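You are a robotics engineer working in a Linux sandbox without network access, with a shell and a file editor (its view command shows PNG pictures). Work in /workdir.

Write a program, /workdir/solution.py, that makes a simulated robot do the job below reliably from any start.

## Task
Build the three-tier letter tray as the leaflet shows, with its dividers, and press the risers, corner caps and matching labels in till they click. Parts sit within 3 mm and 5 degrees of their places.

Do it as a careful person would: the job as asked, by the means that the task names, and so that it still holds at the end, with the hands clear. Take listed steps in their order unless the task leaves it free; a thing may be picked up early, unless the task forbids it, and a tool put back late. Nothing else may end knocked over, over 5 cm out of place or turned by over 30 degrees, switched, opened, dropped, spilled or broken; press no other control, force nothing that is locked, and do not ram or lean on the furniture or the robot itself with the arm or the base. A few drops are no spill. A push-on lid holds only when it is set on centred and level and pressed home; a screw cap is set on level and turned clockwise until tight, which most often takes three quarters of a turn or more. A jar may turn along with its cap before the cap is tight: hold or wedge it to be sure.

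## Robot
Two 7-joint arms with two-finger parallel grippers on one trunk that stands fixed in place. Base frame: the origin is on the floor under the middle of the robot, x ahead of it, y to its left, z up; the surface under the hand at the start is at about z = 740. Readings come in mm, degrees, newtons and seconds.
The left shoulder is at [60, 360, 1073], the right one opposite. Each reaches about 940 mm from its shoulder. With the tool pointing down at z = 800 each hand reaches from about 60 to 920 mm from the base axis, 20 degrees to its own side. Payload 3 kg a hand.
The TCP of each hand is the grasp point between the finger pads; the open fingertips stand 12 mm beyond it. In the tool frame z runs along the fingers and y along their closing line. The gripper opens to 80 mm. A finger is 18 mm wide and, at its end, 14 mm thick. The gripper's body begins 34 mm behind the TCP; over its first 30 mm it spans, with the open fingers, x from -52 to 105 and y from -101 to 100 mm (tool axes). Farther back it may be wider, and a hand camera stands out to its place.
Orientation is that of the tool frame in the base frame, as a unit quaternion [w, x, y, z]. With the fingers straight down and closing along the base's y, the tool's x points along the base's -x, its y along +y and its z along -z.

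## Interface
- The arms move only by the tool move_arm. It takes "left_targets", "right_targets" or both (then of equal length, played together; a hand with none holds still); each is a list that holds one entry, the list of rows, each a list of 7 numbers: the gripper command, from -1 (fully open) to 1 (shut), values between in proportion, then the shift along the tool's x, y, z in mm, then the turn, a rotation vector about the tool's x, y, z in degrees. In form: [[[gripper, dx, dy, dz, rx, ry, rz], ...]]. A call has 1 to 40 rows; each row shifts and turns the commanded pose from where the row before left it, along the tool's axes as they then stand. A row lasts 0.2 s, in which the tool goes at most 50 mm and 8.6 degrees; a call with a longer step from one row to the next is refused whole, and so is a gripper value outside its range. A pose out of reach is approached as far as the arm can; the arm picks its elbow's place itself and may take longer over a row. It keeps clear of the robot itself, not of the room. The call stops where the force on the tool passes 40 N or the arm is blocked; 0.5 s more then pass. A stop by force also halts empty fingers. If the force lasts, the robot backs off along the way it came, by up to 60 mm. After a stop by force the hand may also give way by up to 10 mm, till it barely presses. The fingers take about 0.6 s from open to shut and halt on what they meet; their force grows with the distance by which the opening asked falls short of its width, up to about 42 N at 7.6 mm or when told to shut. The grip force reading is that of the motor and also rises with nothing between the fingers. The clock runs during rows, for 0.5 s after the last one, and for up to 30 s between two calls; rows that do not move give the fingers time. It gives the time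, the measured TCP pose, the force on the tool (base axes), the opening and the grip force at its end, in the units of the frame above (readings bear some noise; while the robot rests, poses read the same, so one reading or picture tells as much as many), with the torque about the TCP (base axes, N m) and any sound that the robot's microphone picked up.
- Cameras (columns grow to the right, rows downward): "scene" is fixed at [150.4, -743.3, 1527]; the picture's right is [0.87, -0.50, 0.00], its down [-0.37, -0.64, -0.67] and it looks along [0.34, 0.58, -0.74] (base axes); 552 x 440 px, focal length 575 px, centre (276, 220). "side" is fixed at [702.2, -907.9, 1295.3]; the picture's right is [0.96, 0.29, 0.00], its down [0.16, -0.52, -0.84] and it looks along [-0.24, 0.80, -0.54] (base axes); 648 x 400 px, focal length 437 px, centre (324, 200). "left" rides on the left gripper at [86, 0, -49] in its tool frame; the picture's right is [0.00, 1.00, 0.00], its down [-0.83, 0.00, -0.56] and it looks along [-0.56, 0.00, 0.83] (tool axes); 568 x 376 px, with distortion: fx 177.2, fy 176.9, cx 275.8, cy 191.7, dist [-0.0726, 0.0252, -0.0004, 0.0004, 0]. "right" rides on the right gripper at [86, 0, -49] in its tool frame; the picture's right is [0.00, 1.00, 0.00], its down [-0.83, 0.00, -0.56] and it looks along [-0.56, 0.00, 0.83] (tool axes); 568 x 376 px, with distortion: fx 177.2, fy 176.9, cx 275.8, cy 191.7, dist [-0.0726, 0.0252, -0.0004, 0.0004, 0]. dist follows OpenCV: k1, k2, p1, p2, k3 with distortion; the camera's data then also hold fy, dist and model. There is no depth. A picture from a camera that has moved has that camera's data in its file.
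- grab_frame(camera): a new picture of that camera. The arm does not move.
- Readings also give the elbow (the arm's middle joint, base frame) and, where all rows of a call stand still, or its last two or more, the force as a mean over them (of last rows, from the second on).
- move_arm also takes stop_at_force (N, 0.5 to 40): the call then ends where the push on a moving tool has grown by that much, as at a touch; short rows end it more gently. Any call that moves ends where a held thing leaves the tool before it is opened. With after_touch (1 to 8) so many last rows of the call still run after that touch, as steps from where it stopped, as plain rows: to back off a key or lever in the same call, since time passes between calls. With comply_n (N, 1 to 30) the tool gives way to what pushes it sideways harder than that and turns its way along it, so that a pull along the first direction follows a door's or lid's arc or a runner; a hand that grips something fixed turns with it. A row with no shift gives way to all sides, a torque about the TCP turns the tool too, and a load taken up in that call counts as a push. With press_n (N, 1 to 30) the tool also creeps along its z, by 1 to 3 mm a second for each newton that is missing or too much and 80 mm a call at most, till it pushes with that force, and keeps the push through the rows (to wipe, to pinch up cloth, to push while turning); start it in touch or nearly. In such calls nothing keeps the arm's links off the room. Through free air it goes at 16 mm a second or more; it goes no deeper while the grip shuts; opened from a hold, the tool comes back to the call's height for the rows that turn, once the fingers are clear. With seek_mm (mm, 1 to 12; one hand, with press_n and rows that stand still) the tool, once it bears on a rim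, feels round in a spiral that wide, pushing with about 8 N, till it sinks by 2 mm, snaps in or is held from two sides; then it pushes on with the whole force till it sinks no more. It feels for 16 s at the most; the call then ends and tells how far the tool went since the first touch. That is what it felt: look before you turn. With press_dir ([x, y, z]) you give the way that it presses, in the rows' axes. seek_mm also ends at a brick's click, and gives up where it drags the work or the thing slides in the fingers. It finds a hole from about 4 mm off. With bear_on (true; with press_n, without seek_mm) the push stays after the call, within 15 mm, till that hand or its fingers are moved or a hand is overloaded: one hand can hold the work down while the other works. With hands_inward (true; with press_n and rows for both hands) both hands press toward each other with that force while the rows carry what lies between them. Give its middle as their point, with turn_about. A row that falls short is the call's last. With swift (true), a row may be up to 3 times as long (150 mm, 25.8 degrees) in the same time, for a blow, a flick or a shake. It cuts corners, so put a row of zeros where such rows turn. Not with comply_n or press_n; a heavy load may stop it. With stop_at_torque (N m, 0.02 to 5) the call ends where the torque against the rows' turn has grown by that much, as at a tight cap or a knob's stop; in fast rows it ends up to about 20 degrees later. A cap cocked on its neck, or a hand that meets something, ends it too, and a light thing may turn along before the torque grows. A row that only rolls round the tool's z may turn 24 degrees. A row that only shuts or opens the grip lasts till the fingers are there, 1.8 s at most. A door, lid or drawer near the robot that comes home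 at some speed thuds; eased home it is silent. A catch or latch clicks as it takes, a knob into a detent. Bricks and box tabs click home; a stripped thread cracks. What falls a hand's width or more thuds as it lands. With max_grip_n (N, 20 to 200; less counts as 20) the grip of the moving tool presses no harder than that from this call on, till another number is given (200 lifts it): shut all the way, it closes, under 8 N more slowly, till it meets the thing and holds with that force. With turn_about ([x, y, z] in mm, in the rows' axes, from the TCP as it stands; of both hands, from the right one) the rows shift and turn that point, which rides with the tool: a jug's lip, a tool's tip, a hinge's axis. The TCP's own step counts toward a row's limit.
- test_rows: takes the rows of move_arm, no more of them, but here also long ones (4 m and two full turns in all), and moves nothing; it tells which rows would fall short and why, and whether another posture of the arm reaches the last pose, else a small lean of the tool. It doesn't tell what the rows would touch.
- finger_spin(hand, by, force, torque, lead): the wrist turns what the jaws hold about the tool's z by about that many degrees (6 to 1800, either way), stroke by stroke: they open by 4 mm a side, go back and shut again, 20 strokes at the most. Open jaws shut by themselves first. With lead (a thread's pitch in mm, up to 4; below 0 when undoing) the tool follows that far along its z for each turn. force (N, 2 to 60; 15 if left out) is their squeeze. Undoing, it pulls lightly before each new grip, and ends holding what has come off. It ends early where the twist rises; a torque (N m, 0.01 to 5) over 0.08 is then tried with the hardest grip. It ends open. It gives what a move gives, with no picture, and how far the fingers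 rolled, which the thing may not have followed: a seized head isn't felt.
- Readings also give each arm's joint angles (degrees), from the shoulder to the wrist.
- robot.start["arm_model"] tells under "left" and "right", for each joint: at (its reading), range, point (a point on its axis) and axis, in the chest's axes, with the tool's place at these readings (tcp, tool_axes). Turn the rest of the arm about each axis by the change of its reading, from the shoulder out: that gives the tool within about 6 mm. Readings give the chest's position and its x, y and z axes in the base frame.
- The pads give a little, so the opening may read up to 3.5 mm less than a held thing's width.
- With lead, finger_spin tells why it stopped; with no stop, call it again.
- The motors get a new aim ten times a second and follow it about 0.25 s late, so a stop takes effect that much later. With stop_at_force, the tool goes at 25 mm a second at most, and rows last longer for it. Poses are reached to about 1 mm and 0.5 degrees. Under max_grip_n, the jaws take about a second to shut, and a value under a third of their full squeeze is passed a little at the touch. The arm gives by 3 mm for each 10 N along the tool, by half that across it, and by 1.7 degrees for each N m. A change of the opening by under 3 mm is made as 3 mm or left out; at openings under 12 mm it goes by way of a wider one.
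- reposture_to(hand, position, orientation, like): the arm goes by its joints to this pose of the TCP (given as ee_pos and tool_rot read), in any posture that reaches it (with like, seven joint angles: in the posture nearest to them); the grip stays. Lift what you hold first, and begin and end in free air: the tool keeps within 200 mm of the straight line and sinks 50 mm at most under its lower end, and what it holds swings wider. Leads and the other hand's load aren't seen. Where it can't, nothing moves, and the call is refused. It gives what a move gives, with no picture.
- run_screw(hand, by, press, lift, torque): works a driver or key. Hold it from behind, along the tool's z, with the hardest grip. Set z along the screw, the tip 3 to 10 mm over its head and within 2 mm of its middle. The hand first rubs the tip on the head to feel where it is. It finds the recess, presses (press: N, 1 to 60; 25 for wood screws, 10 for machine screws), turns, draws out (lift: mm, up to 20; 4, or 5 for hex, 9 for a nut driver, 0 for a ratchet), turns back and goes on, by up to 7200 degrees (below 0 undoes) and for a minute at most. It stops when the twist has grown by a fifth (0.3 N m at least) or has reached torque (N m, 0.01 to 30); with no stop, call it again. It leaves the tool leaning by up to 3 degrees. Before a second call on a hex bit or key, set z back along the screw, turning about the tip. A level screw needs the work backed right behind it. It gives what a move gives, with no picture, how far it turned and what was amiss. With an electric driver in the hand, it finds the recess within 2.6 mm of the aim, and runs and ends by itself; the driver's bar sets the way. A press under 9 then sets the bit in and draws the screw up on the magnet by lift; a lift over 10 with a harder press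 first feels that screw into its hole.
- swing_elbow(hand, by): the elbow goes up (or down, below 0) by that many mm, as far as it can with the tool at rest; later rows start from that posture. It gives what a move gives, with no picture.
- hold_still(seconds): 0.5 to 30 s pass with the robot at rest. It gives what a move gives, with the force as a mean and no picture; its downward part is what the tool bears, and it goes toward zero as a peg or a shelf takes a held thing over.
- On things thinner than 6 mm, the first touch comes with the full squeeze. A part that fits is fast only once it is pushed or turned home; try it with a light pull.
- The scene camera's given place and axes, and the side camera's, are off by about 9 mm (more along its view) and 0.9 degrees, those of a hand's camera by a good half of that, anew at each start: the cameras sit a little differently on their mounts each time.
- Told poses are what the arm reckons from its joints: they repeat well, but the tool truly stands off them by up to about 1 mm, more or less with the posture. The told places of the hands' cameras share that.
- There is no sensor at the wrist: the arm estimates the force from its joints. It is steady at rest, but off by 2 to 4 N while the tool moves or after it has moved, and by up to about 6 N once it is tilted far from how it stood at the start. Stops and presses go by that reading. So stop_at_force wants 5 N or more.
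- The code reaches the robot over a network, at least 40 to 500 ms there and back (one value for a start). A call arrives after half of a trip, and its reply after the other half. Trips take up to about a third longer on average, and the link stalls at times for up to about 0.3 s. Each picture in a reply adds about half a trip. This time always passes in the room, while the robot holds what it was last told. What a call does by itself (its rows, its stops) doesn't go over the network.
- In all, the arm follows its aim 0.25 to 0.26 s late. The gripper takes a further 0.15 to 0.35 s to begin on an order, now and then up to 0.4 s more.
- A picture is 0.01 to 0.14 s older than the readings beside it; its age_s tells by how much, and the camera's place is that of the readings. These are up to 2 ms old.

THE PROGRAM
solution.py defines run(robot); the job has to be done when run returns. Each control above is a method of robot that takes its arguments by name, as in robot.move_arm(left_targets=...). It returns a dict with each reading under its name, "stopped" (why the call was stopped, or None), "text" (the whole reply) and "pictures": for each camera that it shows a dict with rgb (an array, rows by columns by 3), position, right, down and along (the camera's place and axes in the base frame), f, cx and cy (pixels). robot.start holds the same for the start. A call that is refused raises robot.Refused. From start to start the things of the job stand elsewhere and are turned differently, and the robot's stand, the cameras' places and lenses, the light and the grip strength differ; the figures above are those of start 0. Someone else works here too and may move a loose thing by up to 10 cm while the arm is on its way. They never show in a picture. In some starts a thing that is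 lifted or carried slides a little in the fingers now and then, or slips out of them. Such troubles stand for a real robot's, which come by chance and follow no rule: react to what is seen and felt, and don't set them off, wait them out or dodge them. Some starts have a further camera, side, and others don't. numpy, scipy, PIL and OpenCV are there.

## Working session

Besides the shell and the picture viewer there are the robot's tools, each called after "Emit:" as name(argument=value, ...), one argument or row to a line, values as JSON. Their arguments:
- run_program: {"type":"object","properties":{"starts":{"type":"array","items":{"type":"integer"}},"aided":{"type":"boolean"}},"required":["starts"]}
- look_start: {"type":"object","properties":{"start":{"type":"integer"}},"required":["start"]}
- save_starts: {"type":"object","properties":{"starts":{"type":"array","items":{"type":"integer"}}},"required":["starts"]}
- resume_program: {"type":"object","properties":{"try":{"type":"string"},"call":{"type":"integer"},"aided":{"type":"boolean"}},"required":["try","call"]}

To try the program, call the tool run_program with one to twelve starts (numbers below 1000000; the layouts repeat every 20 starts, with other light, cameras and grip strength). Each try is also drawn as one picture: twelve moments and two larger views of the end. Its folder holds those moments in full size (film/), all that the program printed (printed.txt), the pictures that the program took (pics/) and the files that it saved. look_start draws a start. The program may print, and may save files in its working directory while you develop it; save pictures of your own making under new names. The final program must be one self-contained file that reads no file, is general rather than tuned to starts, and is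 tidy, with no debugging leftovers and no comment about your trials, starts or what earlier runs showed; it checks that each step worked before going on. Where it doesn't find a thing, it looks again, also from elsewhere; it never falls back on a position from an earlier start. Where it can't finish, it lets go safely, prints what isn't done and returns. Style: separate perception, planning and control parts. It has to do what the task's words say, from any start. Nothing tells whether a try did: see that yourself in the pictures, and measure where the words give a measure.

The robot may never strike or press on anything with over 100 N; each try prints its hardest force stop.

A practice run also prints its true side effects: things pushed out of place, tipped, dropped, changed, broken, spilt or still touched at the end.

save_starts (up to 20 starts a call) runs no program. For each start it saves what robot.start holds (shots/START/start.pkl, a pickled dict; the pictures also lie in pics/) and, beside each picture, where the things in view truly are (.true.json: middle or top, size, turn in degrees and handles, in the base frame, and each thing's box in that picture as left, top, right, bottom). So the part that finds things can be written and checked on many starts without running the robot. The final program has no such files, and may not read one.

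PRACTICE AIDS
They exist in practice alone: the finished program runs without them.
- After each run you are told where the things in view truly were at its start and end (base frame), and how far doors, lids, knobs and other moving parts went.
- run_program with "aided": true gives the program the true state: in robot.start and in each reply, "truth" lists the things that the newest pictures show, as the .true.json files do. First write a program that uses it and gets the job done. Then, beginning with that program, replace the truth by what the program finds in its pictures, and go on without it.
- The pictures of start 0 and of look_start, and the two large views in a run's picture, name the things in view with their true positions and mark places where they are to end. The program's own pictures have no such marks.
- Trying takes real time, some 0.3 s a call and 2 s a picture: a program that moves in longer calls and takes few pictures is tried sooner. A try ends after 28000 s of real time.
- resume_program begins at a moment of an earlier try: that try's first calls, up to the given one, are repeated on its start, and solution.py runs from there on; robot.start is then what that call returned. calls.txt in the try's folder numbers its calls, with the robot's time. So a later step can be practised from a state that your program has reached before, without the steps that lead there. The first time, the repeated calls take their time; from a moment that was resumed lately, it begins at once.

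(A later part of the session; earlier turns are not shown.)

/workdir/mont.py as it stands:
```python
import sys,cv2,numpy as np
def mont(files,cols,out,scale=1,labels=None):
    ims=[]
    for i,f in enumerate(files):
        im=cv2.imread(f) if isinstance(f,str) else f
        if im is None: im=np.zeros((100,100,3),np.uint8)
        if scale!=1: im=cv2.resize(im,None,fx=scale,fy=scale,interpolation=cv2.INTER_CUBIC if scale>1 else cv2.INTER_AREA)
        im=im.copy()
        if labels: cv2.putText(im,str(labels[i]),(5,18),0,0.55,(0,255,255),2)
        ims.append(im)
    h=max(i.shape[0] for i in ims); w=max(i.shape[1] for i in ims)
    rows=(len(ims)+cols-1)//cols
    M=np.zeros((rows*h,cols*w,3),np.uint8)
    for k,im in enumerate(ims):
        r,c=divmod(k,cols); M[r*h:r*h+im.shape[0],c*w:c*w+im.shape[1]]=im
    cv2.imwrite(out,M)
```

View /workdir/v/a.png

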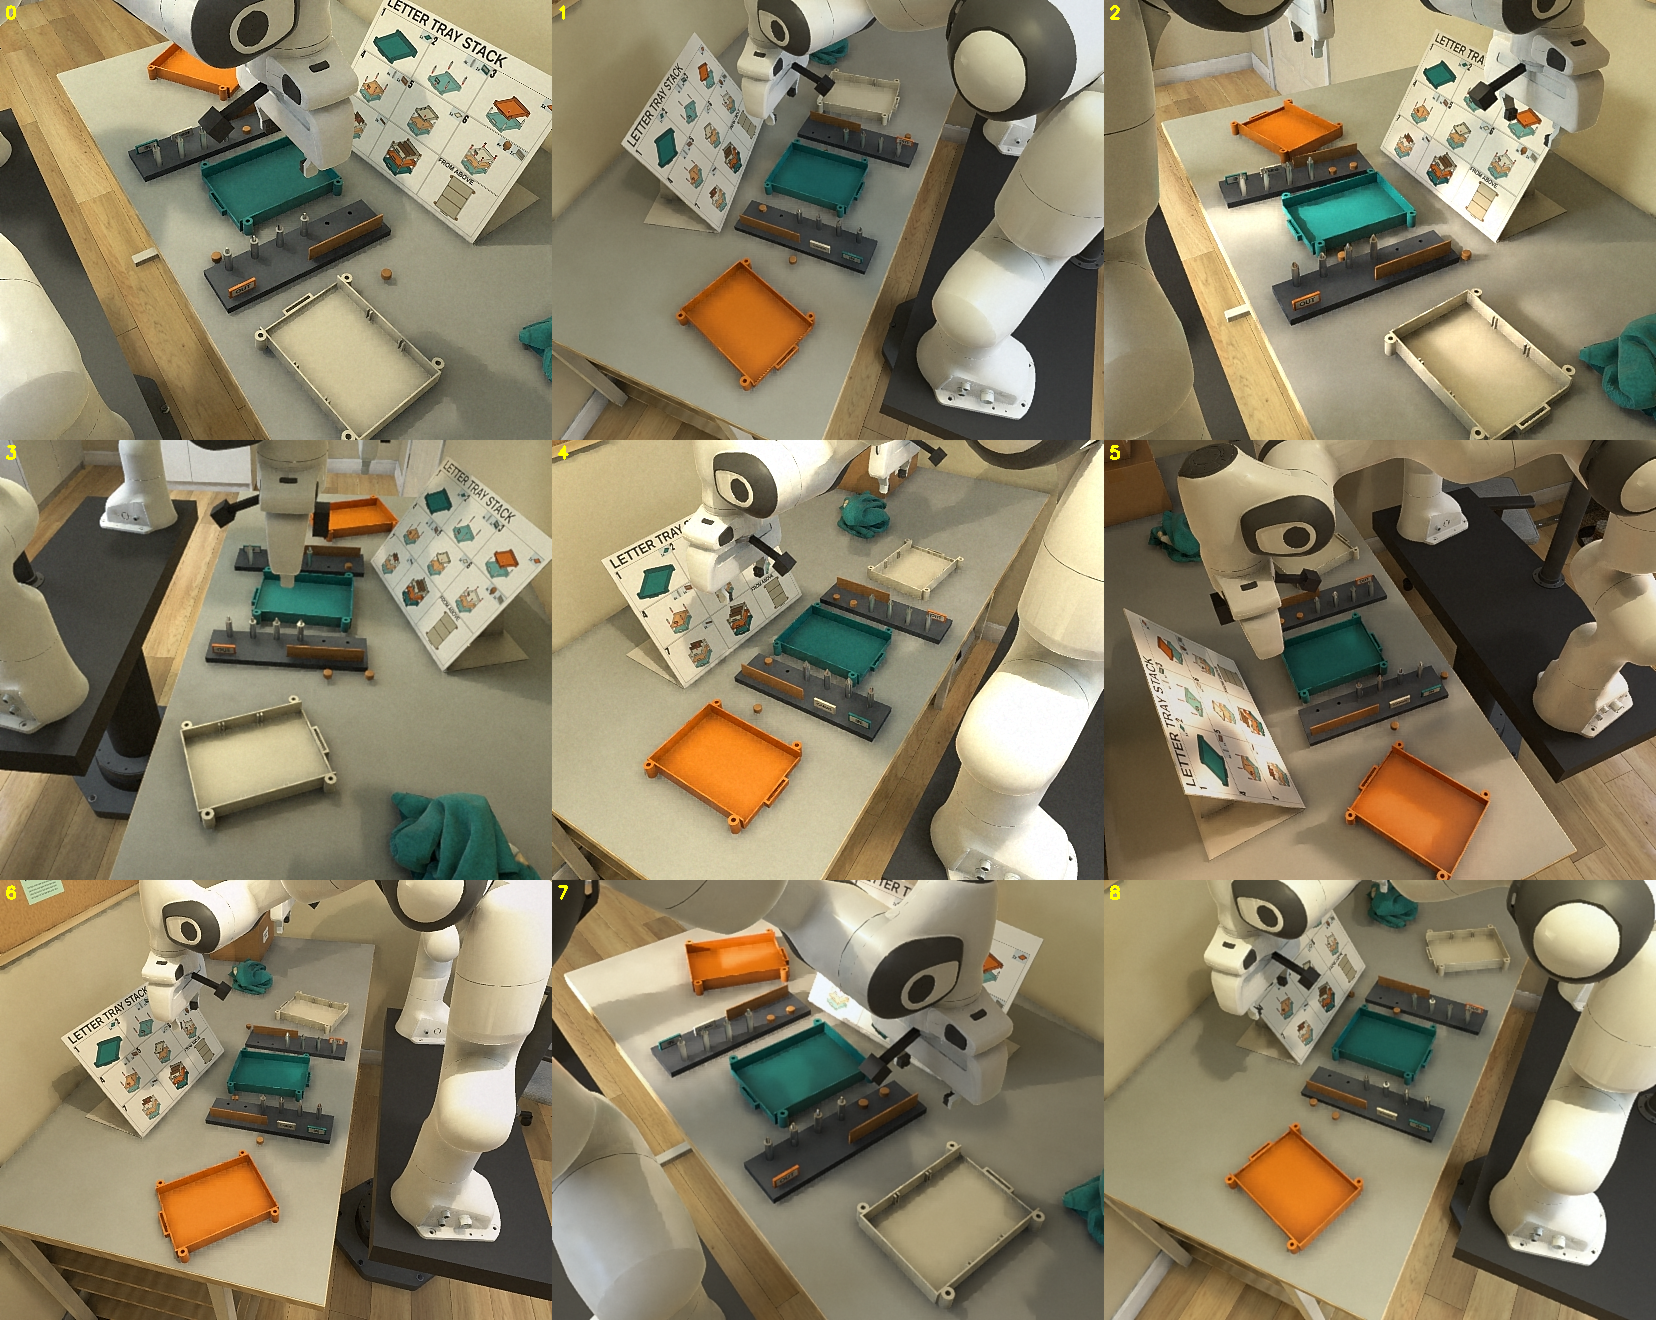

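View /workdir/v/c.png

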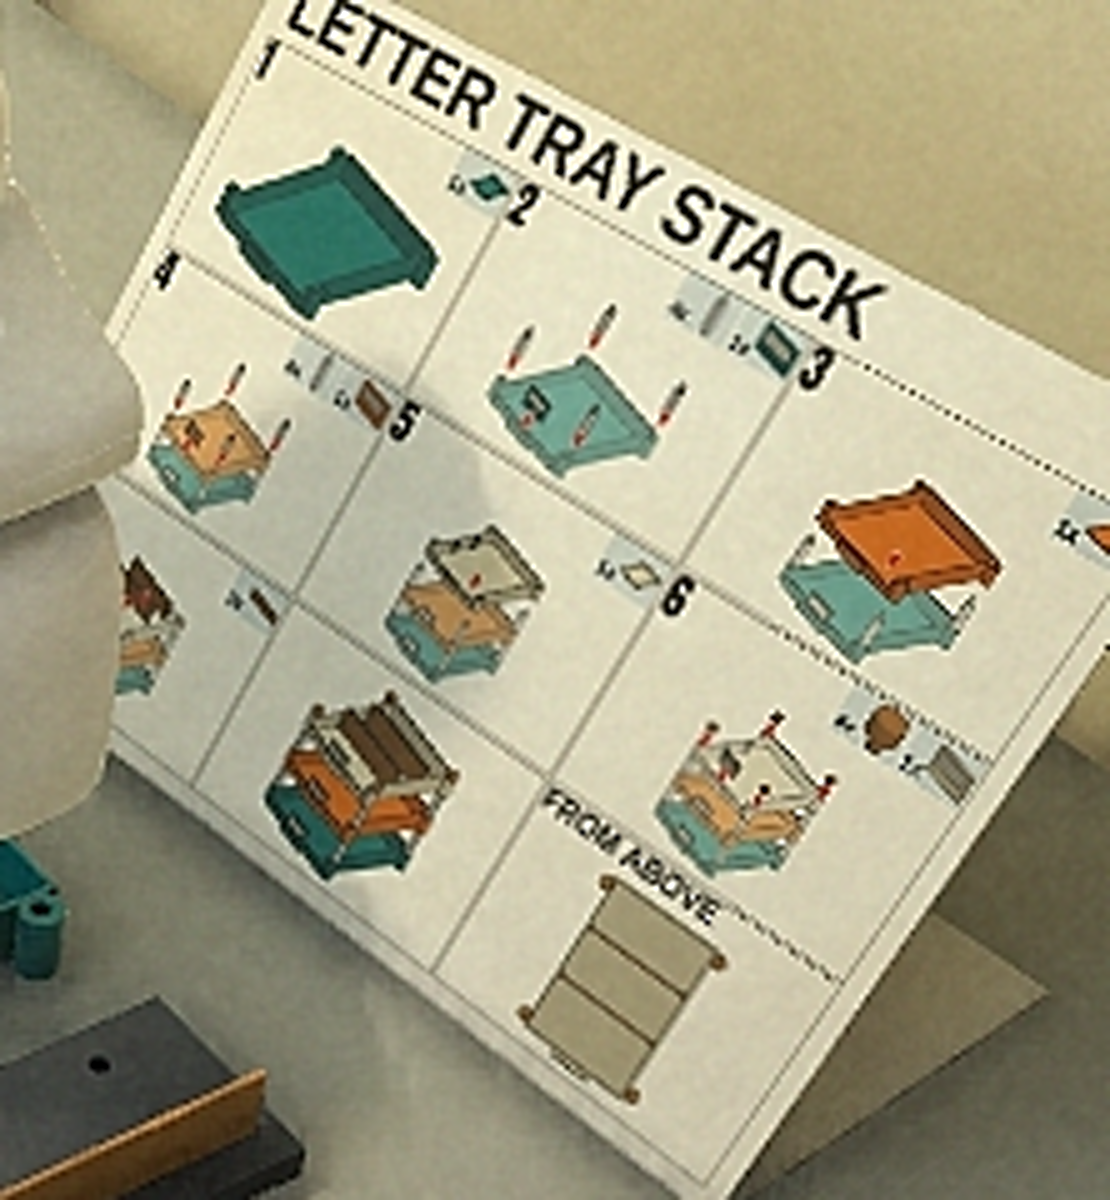

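View /workdir/v/b.png

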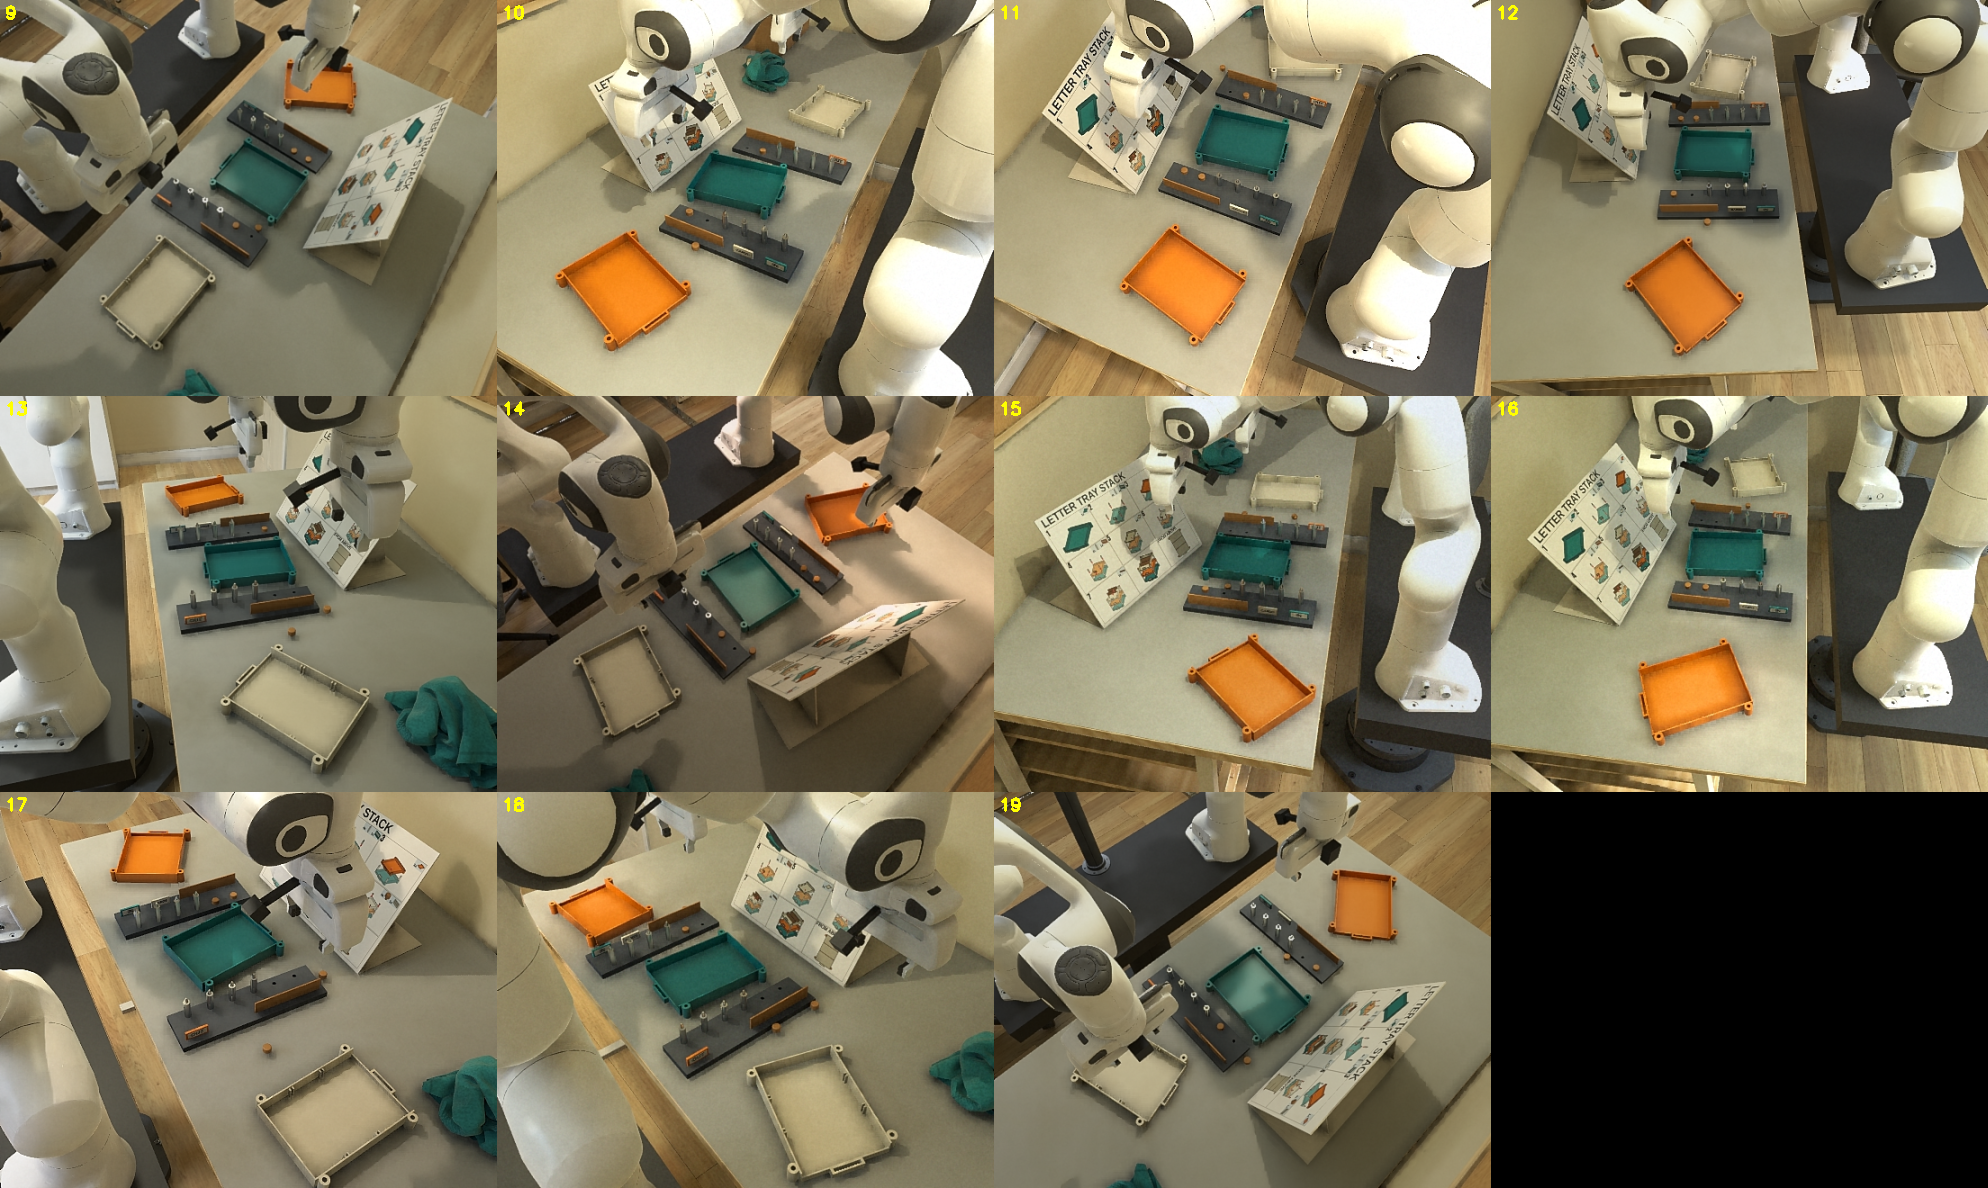

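```bash
cd /workdir; python3 -c "
import json,glob,pickle
for i in range(20):
    seen={}
    for f in glob.glob(f'shots/{i}/pics/*.true.json'):
        for t in json.load(open(f))['things']:
            seen[(t['name'],tuple(t['centre']))]=t
    d=pickle.load(open(f'shots/{i}/start.pkl','rb'))
    print('==',i,d['left_ee_pos'],d['right_ee_pos'],d['chest position'],d['chest axes'][0],list(d['pictures']), d['pictures']['left']['f'],d['pictures']['left']['rgb'].shape)
    by={}
    for (n,c),t in sorted(seen.items()): by.setdefault(n,[]).append(tuple(int(x) for x in c)+(int(t['yaw']),)+((t['tilt'],) if t['tilt'] else ()))
    for n in by: print('  ',n,by[n] if n!='aluminium riser' else (len(by[n]),by[n][0],by[n][1],by[n][-1]))
"
```

```text
== 0 [575.0, 110.2, 1003.0] [432.1, -278.8, 1072.2] [-0.1, 0.0, 1073.0] [1.0, 0.0004, 0.0] ['scene', 'right', 'left', 'side'] 177.2 (376, 568, 3)
   aluminium riser (8, (375, -183, 777, -90), (375, 123, 777, -90), (525, 123, 777, -90))
   corner cap [(575, 123, 756, -90)]
   cream letter tray [(451, -414, 755, -173)]
   orange label tab [(372, -237, 760, 0)]
   orange letter tray [(617, 400, 755, 33)]
   teal label tab [(372, 177, 760, 0)]
   teal letter tray [(540, -30, 756, -90)]
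   tray divider [(578, -237, 765, 0), (578, 177, 765, 0)]
== 1 [523.1, 121.0, 1049.8] [584.9, -330.3, 1065.3] [0.1, -0.0, 1073.1] [1.0, 0.0004, 0.0] ['scene', 'right', 'left', 'side'] 177.2 (376, 568, 3)
   aluminium riser (8, (325, -133, 777, -90), (325, 173, 777, -90), (475, 173, 777, -90))
   corner cap [(445, 278, 749, 25)]
   cream letter tray [(506, -344, 755, -84)]
   orange label tab [(322, -187, 760, 0)]
   orange letter tray [(466, 447, 755, -110)]
   teal label tab [(322, 227, 760, 0)]
   teal letter tray [(490, 20, 756, -90)]
   tray divider [(528, -187, 765, 0), (528, 227, 765, 0)]
== 2 [496.1, 225.9, 1052.8] [656.4, -236.2, 1050.8] [0.0, -0.2, 1073.0] [1.0, 0.0004, 0.0] ['scene', 'right', 'left', 'side'] 177.2 (376, 568, 3)
   aluminium riser (8, (325, -83, 777, -90), (327, 229, 777, -94), (477, 218, 777, -94))
   corner cap [(527, 215, 756, -94)]
   cream letter tray [(503, -370, 755, 7)]
   orange label tab [(322, -137, 760, 0)]
   orange letter tray [(507, 461, 755, -162)]
   teal label tab [(328, 283, 760, -4)]
   teal letter tray [(490, 70, 756, -90)]
   tray divider [(528, -137, 765, 0), (534, 269, 765, -4)]
== 3 [651.0, 207.5, 990.3] [515.6, -340.8, 1052.8] [0.1, -0.1, 1072.9] [1.0, 0.0004, 0.0] ['scene', 'right', 'left', 'side'] 177.2 (376, 568, 3)
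   aluminium riser (8, (380, -172, 777, -90), (386, 119, 777, -90), (536, 117, 777, -90))
   corner cap [(552, 211, 749, 59)]
   cream letter tray [(476, -473, 755, 113)]
   orange label tab [(376, -226, 760, 0)]
   orange letter tray [(647, 389, 755, -72)]
   teal label tab [(383, 173, 760, 0)]
   teal letter tray [(527, -24, 756, -93)]
   tray divider [(582, -226, 765, 0), (589, 171, 765, 0)]
== 4 [566.1, 270.5, 1009.0] [489.0, -180.9, 1053.4] [-0.1, 0.1, 1073.0] [1.0, 0.0004, 0.0] ['scene', 'right', 'left', 'side'] 177.2 (376, 568, 3)
   aluminium riser (8, (325, -83, 777, -90), (332, 202, 777, -89), (482, 205, 777, -89))
   corner cap [(524, 325, 749, -96)]
   cream letter tray [(458, -336, 755, -7)]
   orange label tab [(322, -137, 760, 0)]
   orange letter tray [(493, 456, 755, -92)]
   teal label tab [(328, 256, 760, 1)]
   teal letter tray [(490, 70, 756, -90)]
   tray divider [(528, -137, 765, 0), (534, 260, 765, 1)]
== 5 [650.1, 180.6, 1088.3] [474.8, -310.2, 980.5] [0.0, 0.0, 1072.9] [1.0, 0.0004, 0.0] ['scene', 'right', 'left', 'side'] 177.2 (376, 568, 3)
   aluminium riser (8, (325, -133, 777, -90), (330, 161, 777, -92), (479, 156, 777, -92))
   corner cap [(440, 257, 749, -40)]
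   cream letter tray [(410, -366, 755, -74)]
   orange label tab [(322, -187, 760, 0)]
   orange letter tray [(478, 436, 755, 33)]
   teal label tab [(328, 215, 760, -2)]
   teal letter tray [(490, 20, 756, -90)]
   tray divider [(528, -187, 765, 0), (534, 208, 765, -2)]
== 6 [633.2, 216.0, 1046.5] [536.2, -325.7, 1075.4] [-0.1, 0.0, 1072.9] [1.0, 0.0004, 0.0] ['scene', 'right', 'left', 'side'] 177.2 (376, 568, 3)
   aluminium riser (8, (325, -133, 777, -90), (325, 174, 777, -89), (475, 176, 777, -89))
   corner cap [(454, 285, 749, 38)]
   cream letter tray [(439, -376, 755, 74)]
   orange label tab [(322, -187, 760, 0)]
   orange letter tray [(504, 480, 755, 130)]
   teal label tab [(321, 228, 760, 1)]
   teal letter tray [(490, 20, 756, -87)]
   tray divider [(527, 230, 765, 1), (528, -187, 765, 0)]
== 7 [405.6, 62.4, 1068.8] [474.3, -361.4, 992.1] [-0.1, -0.2, 1072.8] [1.0, 0.0, 0.0] ['scene', 'right', 'left', 'side'] 177.2 (376, 568, 3)
   aluminium riser (8, (325, -183, 777, -90), (325, 123, 777, -90), (475, 123, 777, -90))
   corner cap [(525, 123, 756, -90)]
   cream letter tray [(487, -444, 755, 92)]
   orange label tab [(322, -237, 760, 0)]
   orange letter tray [(587, 362, 755, 69)]
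   teal label tab [(322, 177, 760, 0)]
   teal letter tray [(485, -39, 756, -91)]
   tray divider [(528, -237, 765, 0), (528, 177, 765, 0)]
== 8 [615.2, 316.8, 1067.4] [629.1, -280.3, 989.5] [0.1, -0.1, 1073.0] [1.0, 0.0004, 0.0] ['scene', 'right', 'left', 'side'] 177.2 (376, 568, 3)
   aluminium riser (8, (325, -83, 777, -90), (325, 223, 777, -90), (475, 223, 777, -90))
   corner cap [(508, 322, 749, -95)]
   cream letter tray [(427, -389, 755, 122)]
   orange label tab [(322, -137, 760, 0)]
   orange letter tray [(511, 505, 755, 71)]
   teal label tab [(322, 277, 760, 0)]
   teal letter tray [(490, 70, 756, -90)]
   tray divider [(528, -137, 765, 0), (528, 277, 765, 0)]
== 9 [537.9, 130.5, 1059.1] [408.5, -316.2, 1064.7] [-0.1, 0.1, 1073.2] [1.0, 0.0004, 0.0] ['scene', 'right', 'left', 'side'] 177.2 (376, 568, 3)
   aluminium riser (8, (324, 115, 777, -92), (325, -183, 777, -90), (475, -183, 777, -90))
   corner cap [(524, 109, 756, -92)]
   cream letter tray [(470, -436, 755, -2)]
   orange label tab [(322, -237, 760, 0)]
   orange letter tray [(457, 380, 755, 120)]
   teal label tab [(323, 169, 760, -2)]
   teal letter tray [(490, -30, 756, -90)]
   tray divider [(528, -237, 765, 0), (529, 162, 765, -2)]
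== 10 [577.2, 218.4, 1024.0] [552.5, -351.3, 990.4] [0.2, 0.1, 1072.8] [1.0, 0.0004, 0.0] ['scene', 'right', 'left', 'side'] 177.2 (376, 568, 3)
   aluminium riser (8, (325, -133, 777, -90), (325, 173, 777, -90), (475, 173, 777, -90))
   corner cap [(507, 255, 749, -63)]
   cream letter tray [(432, -450, 755, -8)]
   orange label tab [(322, -187, 760, 0)]
   orange letter tray [(577, 415, 755, -109)]
   teal label tab [(322, 227, 760, 0)]
   teal letter tray [(519, 16, 756, -81)]
   tray divider [(528, -187, 765, 0), (528, 227, 765, 0)]
== 11 [569.8, 212.6, 1078.8] [453.8, -271.6, 1020.3] [0.0, 0.0, 1073.0] [1.0, 0.0, 0.0] ['scene', 'right', 'left', 'side'] 177.2 (376, 568, 3)
   aluminium riser (8, (325, -133, 777, -90), (325, 173, 777, -90), (475, 173, 777, -90))
   corner cap [(525, 173, 756, -90)]
   cream letter tray [(419, -373, 755, -68)]
   orange label tab [(322, -187, 760, 0)]
   orange letter tray [(439, 442, 755, -103)]
   teal label tab [(322, 227, 760, 0)]
   teal letter tray [(465, 23, 756, -83)]
   tray divider [(528, -187, 765, 0), (528, 227, 765, 0)]
== 12 [603.5, 186.0, 1033.2] [487.1, -287.2, 1044.4] [0.0, -0.1, 1072.9] [1.0, 0.0, 0.0] ['scene', 'right', 'left', 'side'] 177.2 (376, 568, 3)
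   aluminium riser (8, (325, -133, 777, -90), (328, 172, 777, -91), (478, 169, 777, -91))
   corner cap [(484, 257, 749, 141)]
   cream letter tray [(431, -371, 755, -15)]
   orange label tab [(322, -187, 760, 0)]
   orange letter tray [(531, 455, 755, -140)]
   teal label tab [(326, 226, 760, -1)]
   teal letter tray [(461, 18, 756, -94)]
   tray divider [(528, -187, 765, 0), (532, 222, 765, -1)]
== 13 [526.7, 178.1, 988.9] [557.3, -393.2, 1087.2] [-0.0, 0.2, 1073.0] [1.0, 0.0, 0.0] ['scene', 'right', 'left', 'side'] 177.2 (376, 568, 3)
   aluminium riser (8, (325, -133, 777, -90), (331, 170, 777, -90), (481, 172, 777, -90))
   corner cap [(526, 259, 749, 175)]
   cream letter tray [(469, -449, 755, -140)]
   orange label tab [(322, -187, 760, 0)]
   orange letter tray [(447, 453, 755, 104)]
   teal label tab [(328, 224, 760, 0)]
   teal letter tray [(488, 15, 756, -93)]
   tray divider [(528, -187, 765, 0), (534, 226, 765, 0)]
== 14 [649.3, 201.2, 1044.7] [495.1, -284.7, 1059.5] [-0.0, -0.0, 1072.9] [1.0, 0.0004, 0.0] ['scene', 'right', 'left', 'side'] 177.2 (376, 568, 3)
   aluminium riser (8, (325, -183, 777, -90), (325, 123, 777, -90), (475, 123, 777, -90))
   corner cap [(525, 123, 756, -90)]
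   cream letter tray [(463, -430, 755, 79)]
   orange label tab [(322, -237, 760, 0)]
   orange letter tray [(471, 381, 755, 153)]
   teal label tab [(322, 177, 760, 0)]
   teal letter tray [(455, -25, 756, -97)]
   tray divider [(528, -237, 765, 0), (528, 177, 765, 0)]
== 15 [644.6, 134.5, 1001.9] [544.1, -242.7, 985.6] [-0.0, -0.0, 1072.9] [1.0, 0.0004, 0.0] ['scene', 'right', 'left', 'side'] 177.2 (376, 568, 3)
   aluminium riser (8, (325, 173, 777, -90), (326, -118, 777, -89), (476, -116, 777, -89))
   corner cap [(522, 145, 749, -136)]
   cream letter tray [(441, -380, 755, -86)]
   orange label tab [(324, -172, 760, 1)]
   orange letter tray [(399, 455, 755, 50)]
   teal label tab [(322, 227, 760, 0)]
   teal letter tray [(490, 20, 756, -90)]
   tray divider [(528, 227, 765, 0), (529, -169, 765, 1)]
== 16 [583.3, 153.3, 1035.6] [485.1, -227.7, 1054.7] [-0.1, 0.3, 1072.9] [1.0, 0.0004, 0.0] ['scene', 'right', 'left', 'side'] 177.2 (376, 568, 3)
   aluminium riser (8, (321, 167, 777, -91), (336, -121, 777, -91), (486, -125, 777, -91))
   corner cap [(521, 163, 756, -91)]
   cream letter tray [(441, -418, 755, 17)]
   orange label tab [(332, -175, 760, -1)]
   orange letter tray [(500, 464, 755, 116)]
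   teal label tab [(319, 221, 760, -1)]
   teal letter tray [(479, 19, 756, -85)]
   tray divider [(525, 217, 765, -1), (538, -180, 765, -1)]
== 17 [674.4, 136.8, 1023.7] [482.0, -297.0, 1063.5] [-0.1, 0.0, 1072.9] [1.0, 0.0004, 0.0] ['scene', 'right', 'left', 'side'] 177.2 (376, 568, 3)
   aluminium riser (8, (325, -133, 777, -90), (325, 173, 777, -90), (475, 173, 777, -90))
   corner cap [(525, 173, 756, -90)]
   cream letter tray [(478, -451, 755, 97)]
   orange label tab [(322, -187, 760, 0)]
   orange letter tray [(458, 447, 755, 152)]
   teal label tab [(322, 227, 760, 0)]
   teal letter tray [(480, 22, 756, 101)]
   tray divider [(528, -187, 765, 0), (528, 227, 765, 0)]
== 18 [526.5, 165.8, 1008.6] [556.5, -380.3, 1021.6] [0.2, -0.1, 1073.0] [1.0, 0.0004, 0.0] ['scene', 'right', 'left', 'side'] 177.2 (376, 568, 3)
   aluminium riser (8, (325, -133, 777, -90), (325, 173, 777, -90), (475, 173, 777, -90))
   corner cap [(525, 173, 756, -90)]
   cream letter tray [(427, -412, 755, -19)]
   orange label tab [(322, -187, 760, 0)]
   orange letter tray [(399, 400, 755, -175)]
   teal label tab [(322, 227, 760, 0)]
   teal letter tray [(473, 17, 756, -94)]
   tray divider [(528, -187, 765, 0), (528, 227, 765, 0)]
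== 19 [476.8, 243.8, 1069.1] [529.1, -280.2, 1022.7] [0.0, 0.0, 1073.0] [1.0, 0.0004, 0.0] ['scene', 'right', 'left', 'side'] 177.2 (376, 568, 3)
   aluminium riser (8, (325, -83, 777, -90), (325, 223, 777, -90), (475, 223, 777, -90))
   corner cap [(493, 192, 749, -86)]
   cream letter tray [(462, -315, 755, 106)]
   orange label tab [(322, -137, 760, 0)]
   orange letter tray [(524, 485, 755, 38)]
   teal label tab [(322, 277, 760, 0)]
   teal letter tray [(525, 53, 756, 87)]
   tray divider [(528, -137, 765, 0), (528, 277, 765, 0)]
```

Emit:
look_start(
  start=19,
)

```text
time_s: 0.0
left_ee_pos: [476.8, 243.8, 1069.1]
left_tool_rot: [0.0, 0.0, 1.0, 0.0]
left_force: [0.0, 0.0, 0.0]
left_ft_torque: [0.0, 0.0, 0.0]
left_opening: 80.0
left_gripper_force: 0.0
left_joint angles: [7.1, -19.8, 8.0, 139.9, 3.1, 59.8, 13.1]
left_elbow: [28.1, 352.0, 1397.9]
right_ee_pos: [529.1, -280.2, 1022.7]
right_tool_rot: [0.001, 0.0, 1.0, 0.0]
right_force: [0.0, 0.0, 0.0]
right_ft_torque: [0.0, 0.0, 0.0]
right_opening: 80.0
right_gripper_force: 0.2
right_joint angles: [4.8, -9.0, 4.8, 136.5, 1.0, 52.3, 8.9]
right_elbow: [91.1, -350.1, 1398.1]
chest position: [0.0, 0.0, 1073.0]
chest axes: [[1.0, 0.0004, 0.0], [-0.0004, 1.0, 0.0], [0.0, 0.0, 1.0]]
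pictures: runs/002_start19/pics/000_scene.png, runs/002_start19/pics/000_right.png, runs/002_start19/pics/000_left.png, runs/002_start19/pics/000_side.png
```

View /workdir/runs/002_start19/pics/000_scene.png

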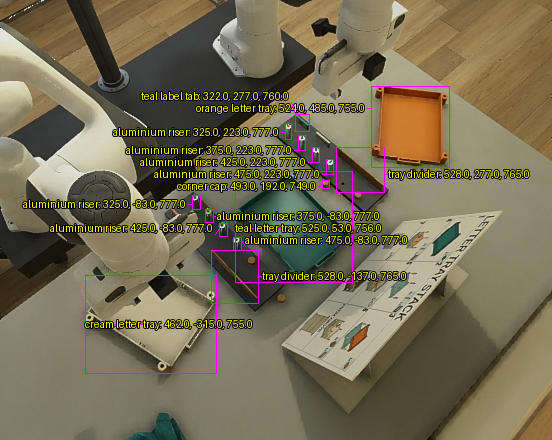

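```bash
cd /workdir; python3 -c "
from mont import *
mont([f'shots/{i}/pics/000_{c}.png' for i in (1,17,19) for c in ('right','left','side')],3,'v/a.png')
"; grep -h '"f"' shots/*/pics/000_left.json | head -3; for i in $(seq 0 19); do python3 -c "
import json
for c in ['left','right','scene','side']:
    d=json.load(open('shots/$i/pics/000_%s.json'%c)); print(c,d['f'],d['cx'],d['cy'],d.get('dist',''), d['position'] if c in('scene','side') else '',end=' | ')
print()"; done
```

```text
{"position": [488.6, 110.9, 1050.9], "right": [0.0001, 1.0, 0.0012], "down": [0.8253, -0.0008, 0.5647], "along": [0.5647, 0.001, -0.8253], "f": 177.2, "cx": 275.8, "cy": 191.7, "fy": 176.9, "dist": [-0.0726, 0.0252, -0.0004, 0.0004, 0], "model": "radial", "age_s": 0.033}
{"position": [436.8, 120.5, 1098.0], "right": [-0.0019, 1.0, -0.0011], "down": [0.8267, 0.0022, 0.5627], "along": [0.5627, 0.0002, -0.8267], "f": 177.2, "cx": 275.8, "cy": 191.7, "fy": 176.9, "dist": [-0.0726, 0.0252, -0.0004, 0.0004, 0], "model": "radial", "age_s": 0.019}
{"position": [492.6, 217.6, 1070.8], "right": [-0.002, 1.0, 0.0004], "down": [0.8275, 0.0015, 0.5614], "along": [0.5614, 0.0015, -0.8275], "f": 177.2, "cx": 275.8, "cy": 191.7, "fy": 176.9, "dist": [-0.0726, 0.0252, -0.0004, 0.0004, 0], "model": "radial", "age_s": 0.029}
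left 177.2 275.8 191.7 [-0.0726, 0.0252, -0.0004, 0.0004, 0]  | right 177.2 275.8 191.7 [-0.0726, 0.0252, -0.0004, 0.0004, 0]  | scene 575.2 276.0 220.0  [150.4, -743.3, 1527.0] | side 436.9 324.0 200.0  [702.2, -907.9, 1295.3] | 
left 177.2 275.8 191.7 [-0.0726, 0.0252, -0.0004, 0.0004, 0]  | right 177.2 275.8 191.7 [-0.0726, 0.0252, -0.0004, 0.0004, 0]  | scene 450.7 276.0 220.0  [165.0, 772.4, 1599.5] | side 530.8 324.0 200.0  [99.1, -838.2, 1254.7] | 
left 177.2 275.8 191.7 [-0.0726, 0.0252, -0.0004, 0.0004, 0]  | right 177.2 275.8 191.7 [-0.0726, 0.0252, -0.0004, 0.0004, 0]  | scene 577.4 276.0 220.0  [111.7, -797.9, 1447.7] | side 499.2 324.0 200.0  [70.4, 979.9, 1256.7] | 
left 177.2 275.8 191.7 [-0.0726, 0.0252, -0.0004, 0.0004, 0]  | right 177.2 275.8 191.7 [-0.0726, 0.0252, -0.0004, 0.0004, 0]  | scene 483.3 276.0 220.0  [551.0, -948.2, 1426.0] | side 470.2 324.0 200.0  [803.4, 893.8, 1228.6] | 
left 177.2 275.8 191.7 [-0.0726, 0.0252, -0.0004, 0.0004, 0]  | right 177.2 275.8 191.7 [-0.0726, 0.0252, -0.0004, 0.0004, 0]  | scene 474.9 276.0 220.0  [78.0, 796.5, 1488.6] | side 549.5 324.0 200.0  [71.2, -849.8, 1194.8] | 
left 177.2 275.8 191.7 [-0.0726, 0.0252, -0.0004, 0.0004, 0]  | right 177.2 275.8 191.7 [-0.0726, 0.0252, -0.0004, 0.0004, 0]  | scene 469.6 276.0 220.0  [680.1, 715.7, 1638.8] | side 549.5 324.0 200.0  [-267.1, 1172.1, 1280.5] | 
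left 177.2 275.8 191.7 [-0.0726, 0.0252, -0.0004, 0.0004, 0]  | right 177.2 275.8 191.7 [-0.0726, 0.0252, -0.0004, 0.0004, 0]  | scene 389.7 276.0 220.0  [255.4, 918.8, 1489.7] | side 549.5 324.0 200.0  [-163.3, 1641.1, 1526.1] | 
left 177.2 275.8 191.7 [-0.0726, 0.0252, -0.0004, 0.0004, 0]  | right 177.2 275.8 191.7 [-0.0726, 0.0252, -0.0004, 0.0004, 0]  | scene 591.4 276.0 220.0  [47.6, -739.5, 1528.2] | side 549.5 324.0 200.0  [-12.2, 836.1, 1210.9] | 
left 177.2 275.8 191.7 [-0.0726, 0.0252, -0.0004, 0.0004, 0]  | right 177.2 275.8 191.7 [-0.0726, 0.0252, -0.0004, 0.0004, 0]  | scene 456.2 276.0 220.0  [174.5, 817.7, 1632.6] | side 510.9 324.0 200.0  [155.2, -931.9, 1258.4] | 
left 177.2 275.8 191.7 [-0.0726, 0.0252, -0.0004, 0.0004, 0]  | right 177.2 275.8 191.7 [-0.0726, 0.0252, -0.0004, 0.0004, 0]  | scene 439.3 276.0 220.0  [798.9, -515.7, 1725.6] | side 537.8 324.0 200.0  [252.3, -964.6, 1269.6] | 
left 177.2 275.8 191.7 [-0.0726, 0.0252, -0.0004, 0.0004, 0]  | right 177.2 275.8 191.7 [-0.0726, 0.0252, -0.0004, 0.0004, 0]  | scene 481.5 276.0 220.0  [108.7, 788.9, 1488.1] | side 549.5 324.0 200.0  [76.8, -956.8, 1173.5] | 
left 177.2 275.8 191.7 [-0.0726, 0.0252, -0.0004, 0.0004, 0]  | right 177.2 275.8 191.7 [-0.0726, 0.0252, -0.0004, 0.0004, 0]  | scene 464.4 276.0 220.0  [219.9, 686.8, 1671.3] | side 549.5 324.0 200.0  [135.1, -928.4, 1113.7] | 
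left 177.2 275.8 191.7 [-0.0726, 0.0252, -0.0004, 0.0004, 0]  | right 177.2 275.8 191.7 [-0.0726, 0.0252, -0.0004, 0.0004, 0]  | scene 424.7 276.0 220.0  [431.6, 797.2, 1637.8] | side 535.7 324.0 200.0  [28.1, -826.5, 1322.9] | 
left 177.2 275.8 191.7 [-0.0726, 0.0252, -0.0004, 0.0004, 0]  | right 177.2 275.8 191.7 [-0.0726, 0.0252, -0.0004, 0.0004, 0]  | scene 496.4 276.0 220.0  [263.2, -950.9, 1438.7] | side 498.4 324.0 200.0  [51.1, 980.2, 1149.4] | 
left 177.2 275.8 191.7 [-0.0726, 0.0252, -0.0004, 0.0004, 0]  | right 177.2 275.8 191.7 [-0.0726, 0.0252, -0.0004, 0.0004, 0]  | scene 454.1 276.0 220.0  [898.9, -440.1, 1722.6] | side 448.6 324.0 200.0  [115.2, 904.6, 1255.4] | 
left 177.2 275.8 191.7 [-0.0726, 0.0252, -0.0004, 0.0004, 0]  | right 177.2 275.8 191.7 [-0.0726, 0.0252, -0.0004, 0.0004, 0]  | scene 604.4 276.0 220.0  [237.9, 1211.7, 1669.5] | side 473.3 324.0 200.0  [79.2, 1007.2, 1131.6] | 
left 177.2 275.8 191.7 [-0.0726, 0.0252, -0.0004, 0.0004, 0]  | right 177.2 275.8 191.7 [-0.0726, 0.0252, -0.0004, 0.0004, 0]  | scene 432.9 276.0 220.0  [348.3, 858.8, 1562.4] | side 482.0 324.0 200.0  [513.9, -992.2, 1198.4] | 
left 177.2 275.8 191.7 [-0.0726, 0.0252, -0.0004, 0.0004, 0]  | right 177.2 275.8 191.7 [-0.0726, 0.0252, -0.0004, 0.0004, 0]  | scene 584.6 276.0 220.0  [142.2, -782.8, 1574.5] | side 549.5 324.0 200.0  [177.1, -70.0, 1961.3] | 
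left 177.2 275.8 191.7 [-0.0726, 0.0252, -0.0004, 0.0004, 0]  | right 177.2 275.8 191.7 [-0.0726, 0.0252, -0.0004, 0.0004, 0]  | scene 558.5 276.0 220.0  [21.3, -741.3, 1521.4] | side 461.7 324.0 200.0  [136.0, 929.7, 1189.4] | 
left 177.2 275.8 191.7 [-0.0726, 0.0252, -0.0004, 0.0004, 0]  | right 177.2 275.8 191.7 [-0.0726, 0.0252, -0.0004, 0.0004, 0]  | scene 468.7 276.0 220.0  [840.4, -313.1, 1765.0] | side 528.8 324.0 200.0  [157.7, 1067.5, 1151.2] | 
```

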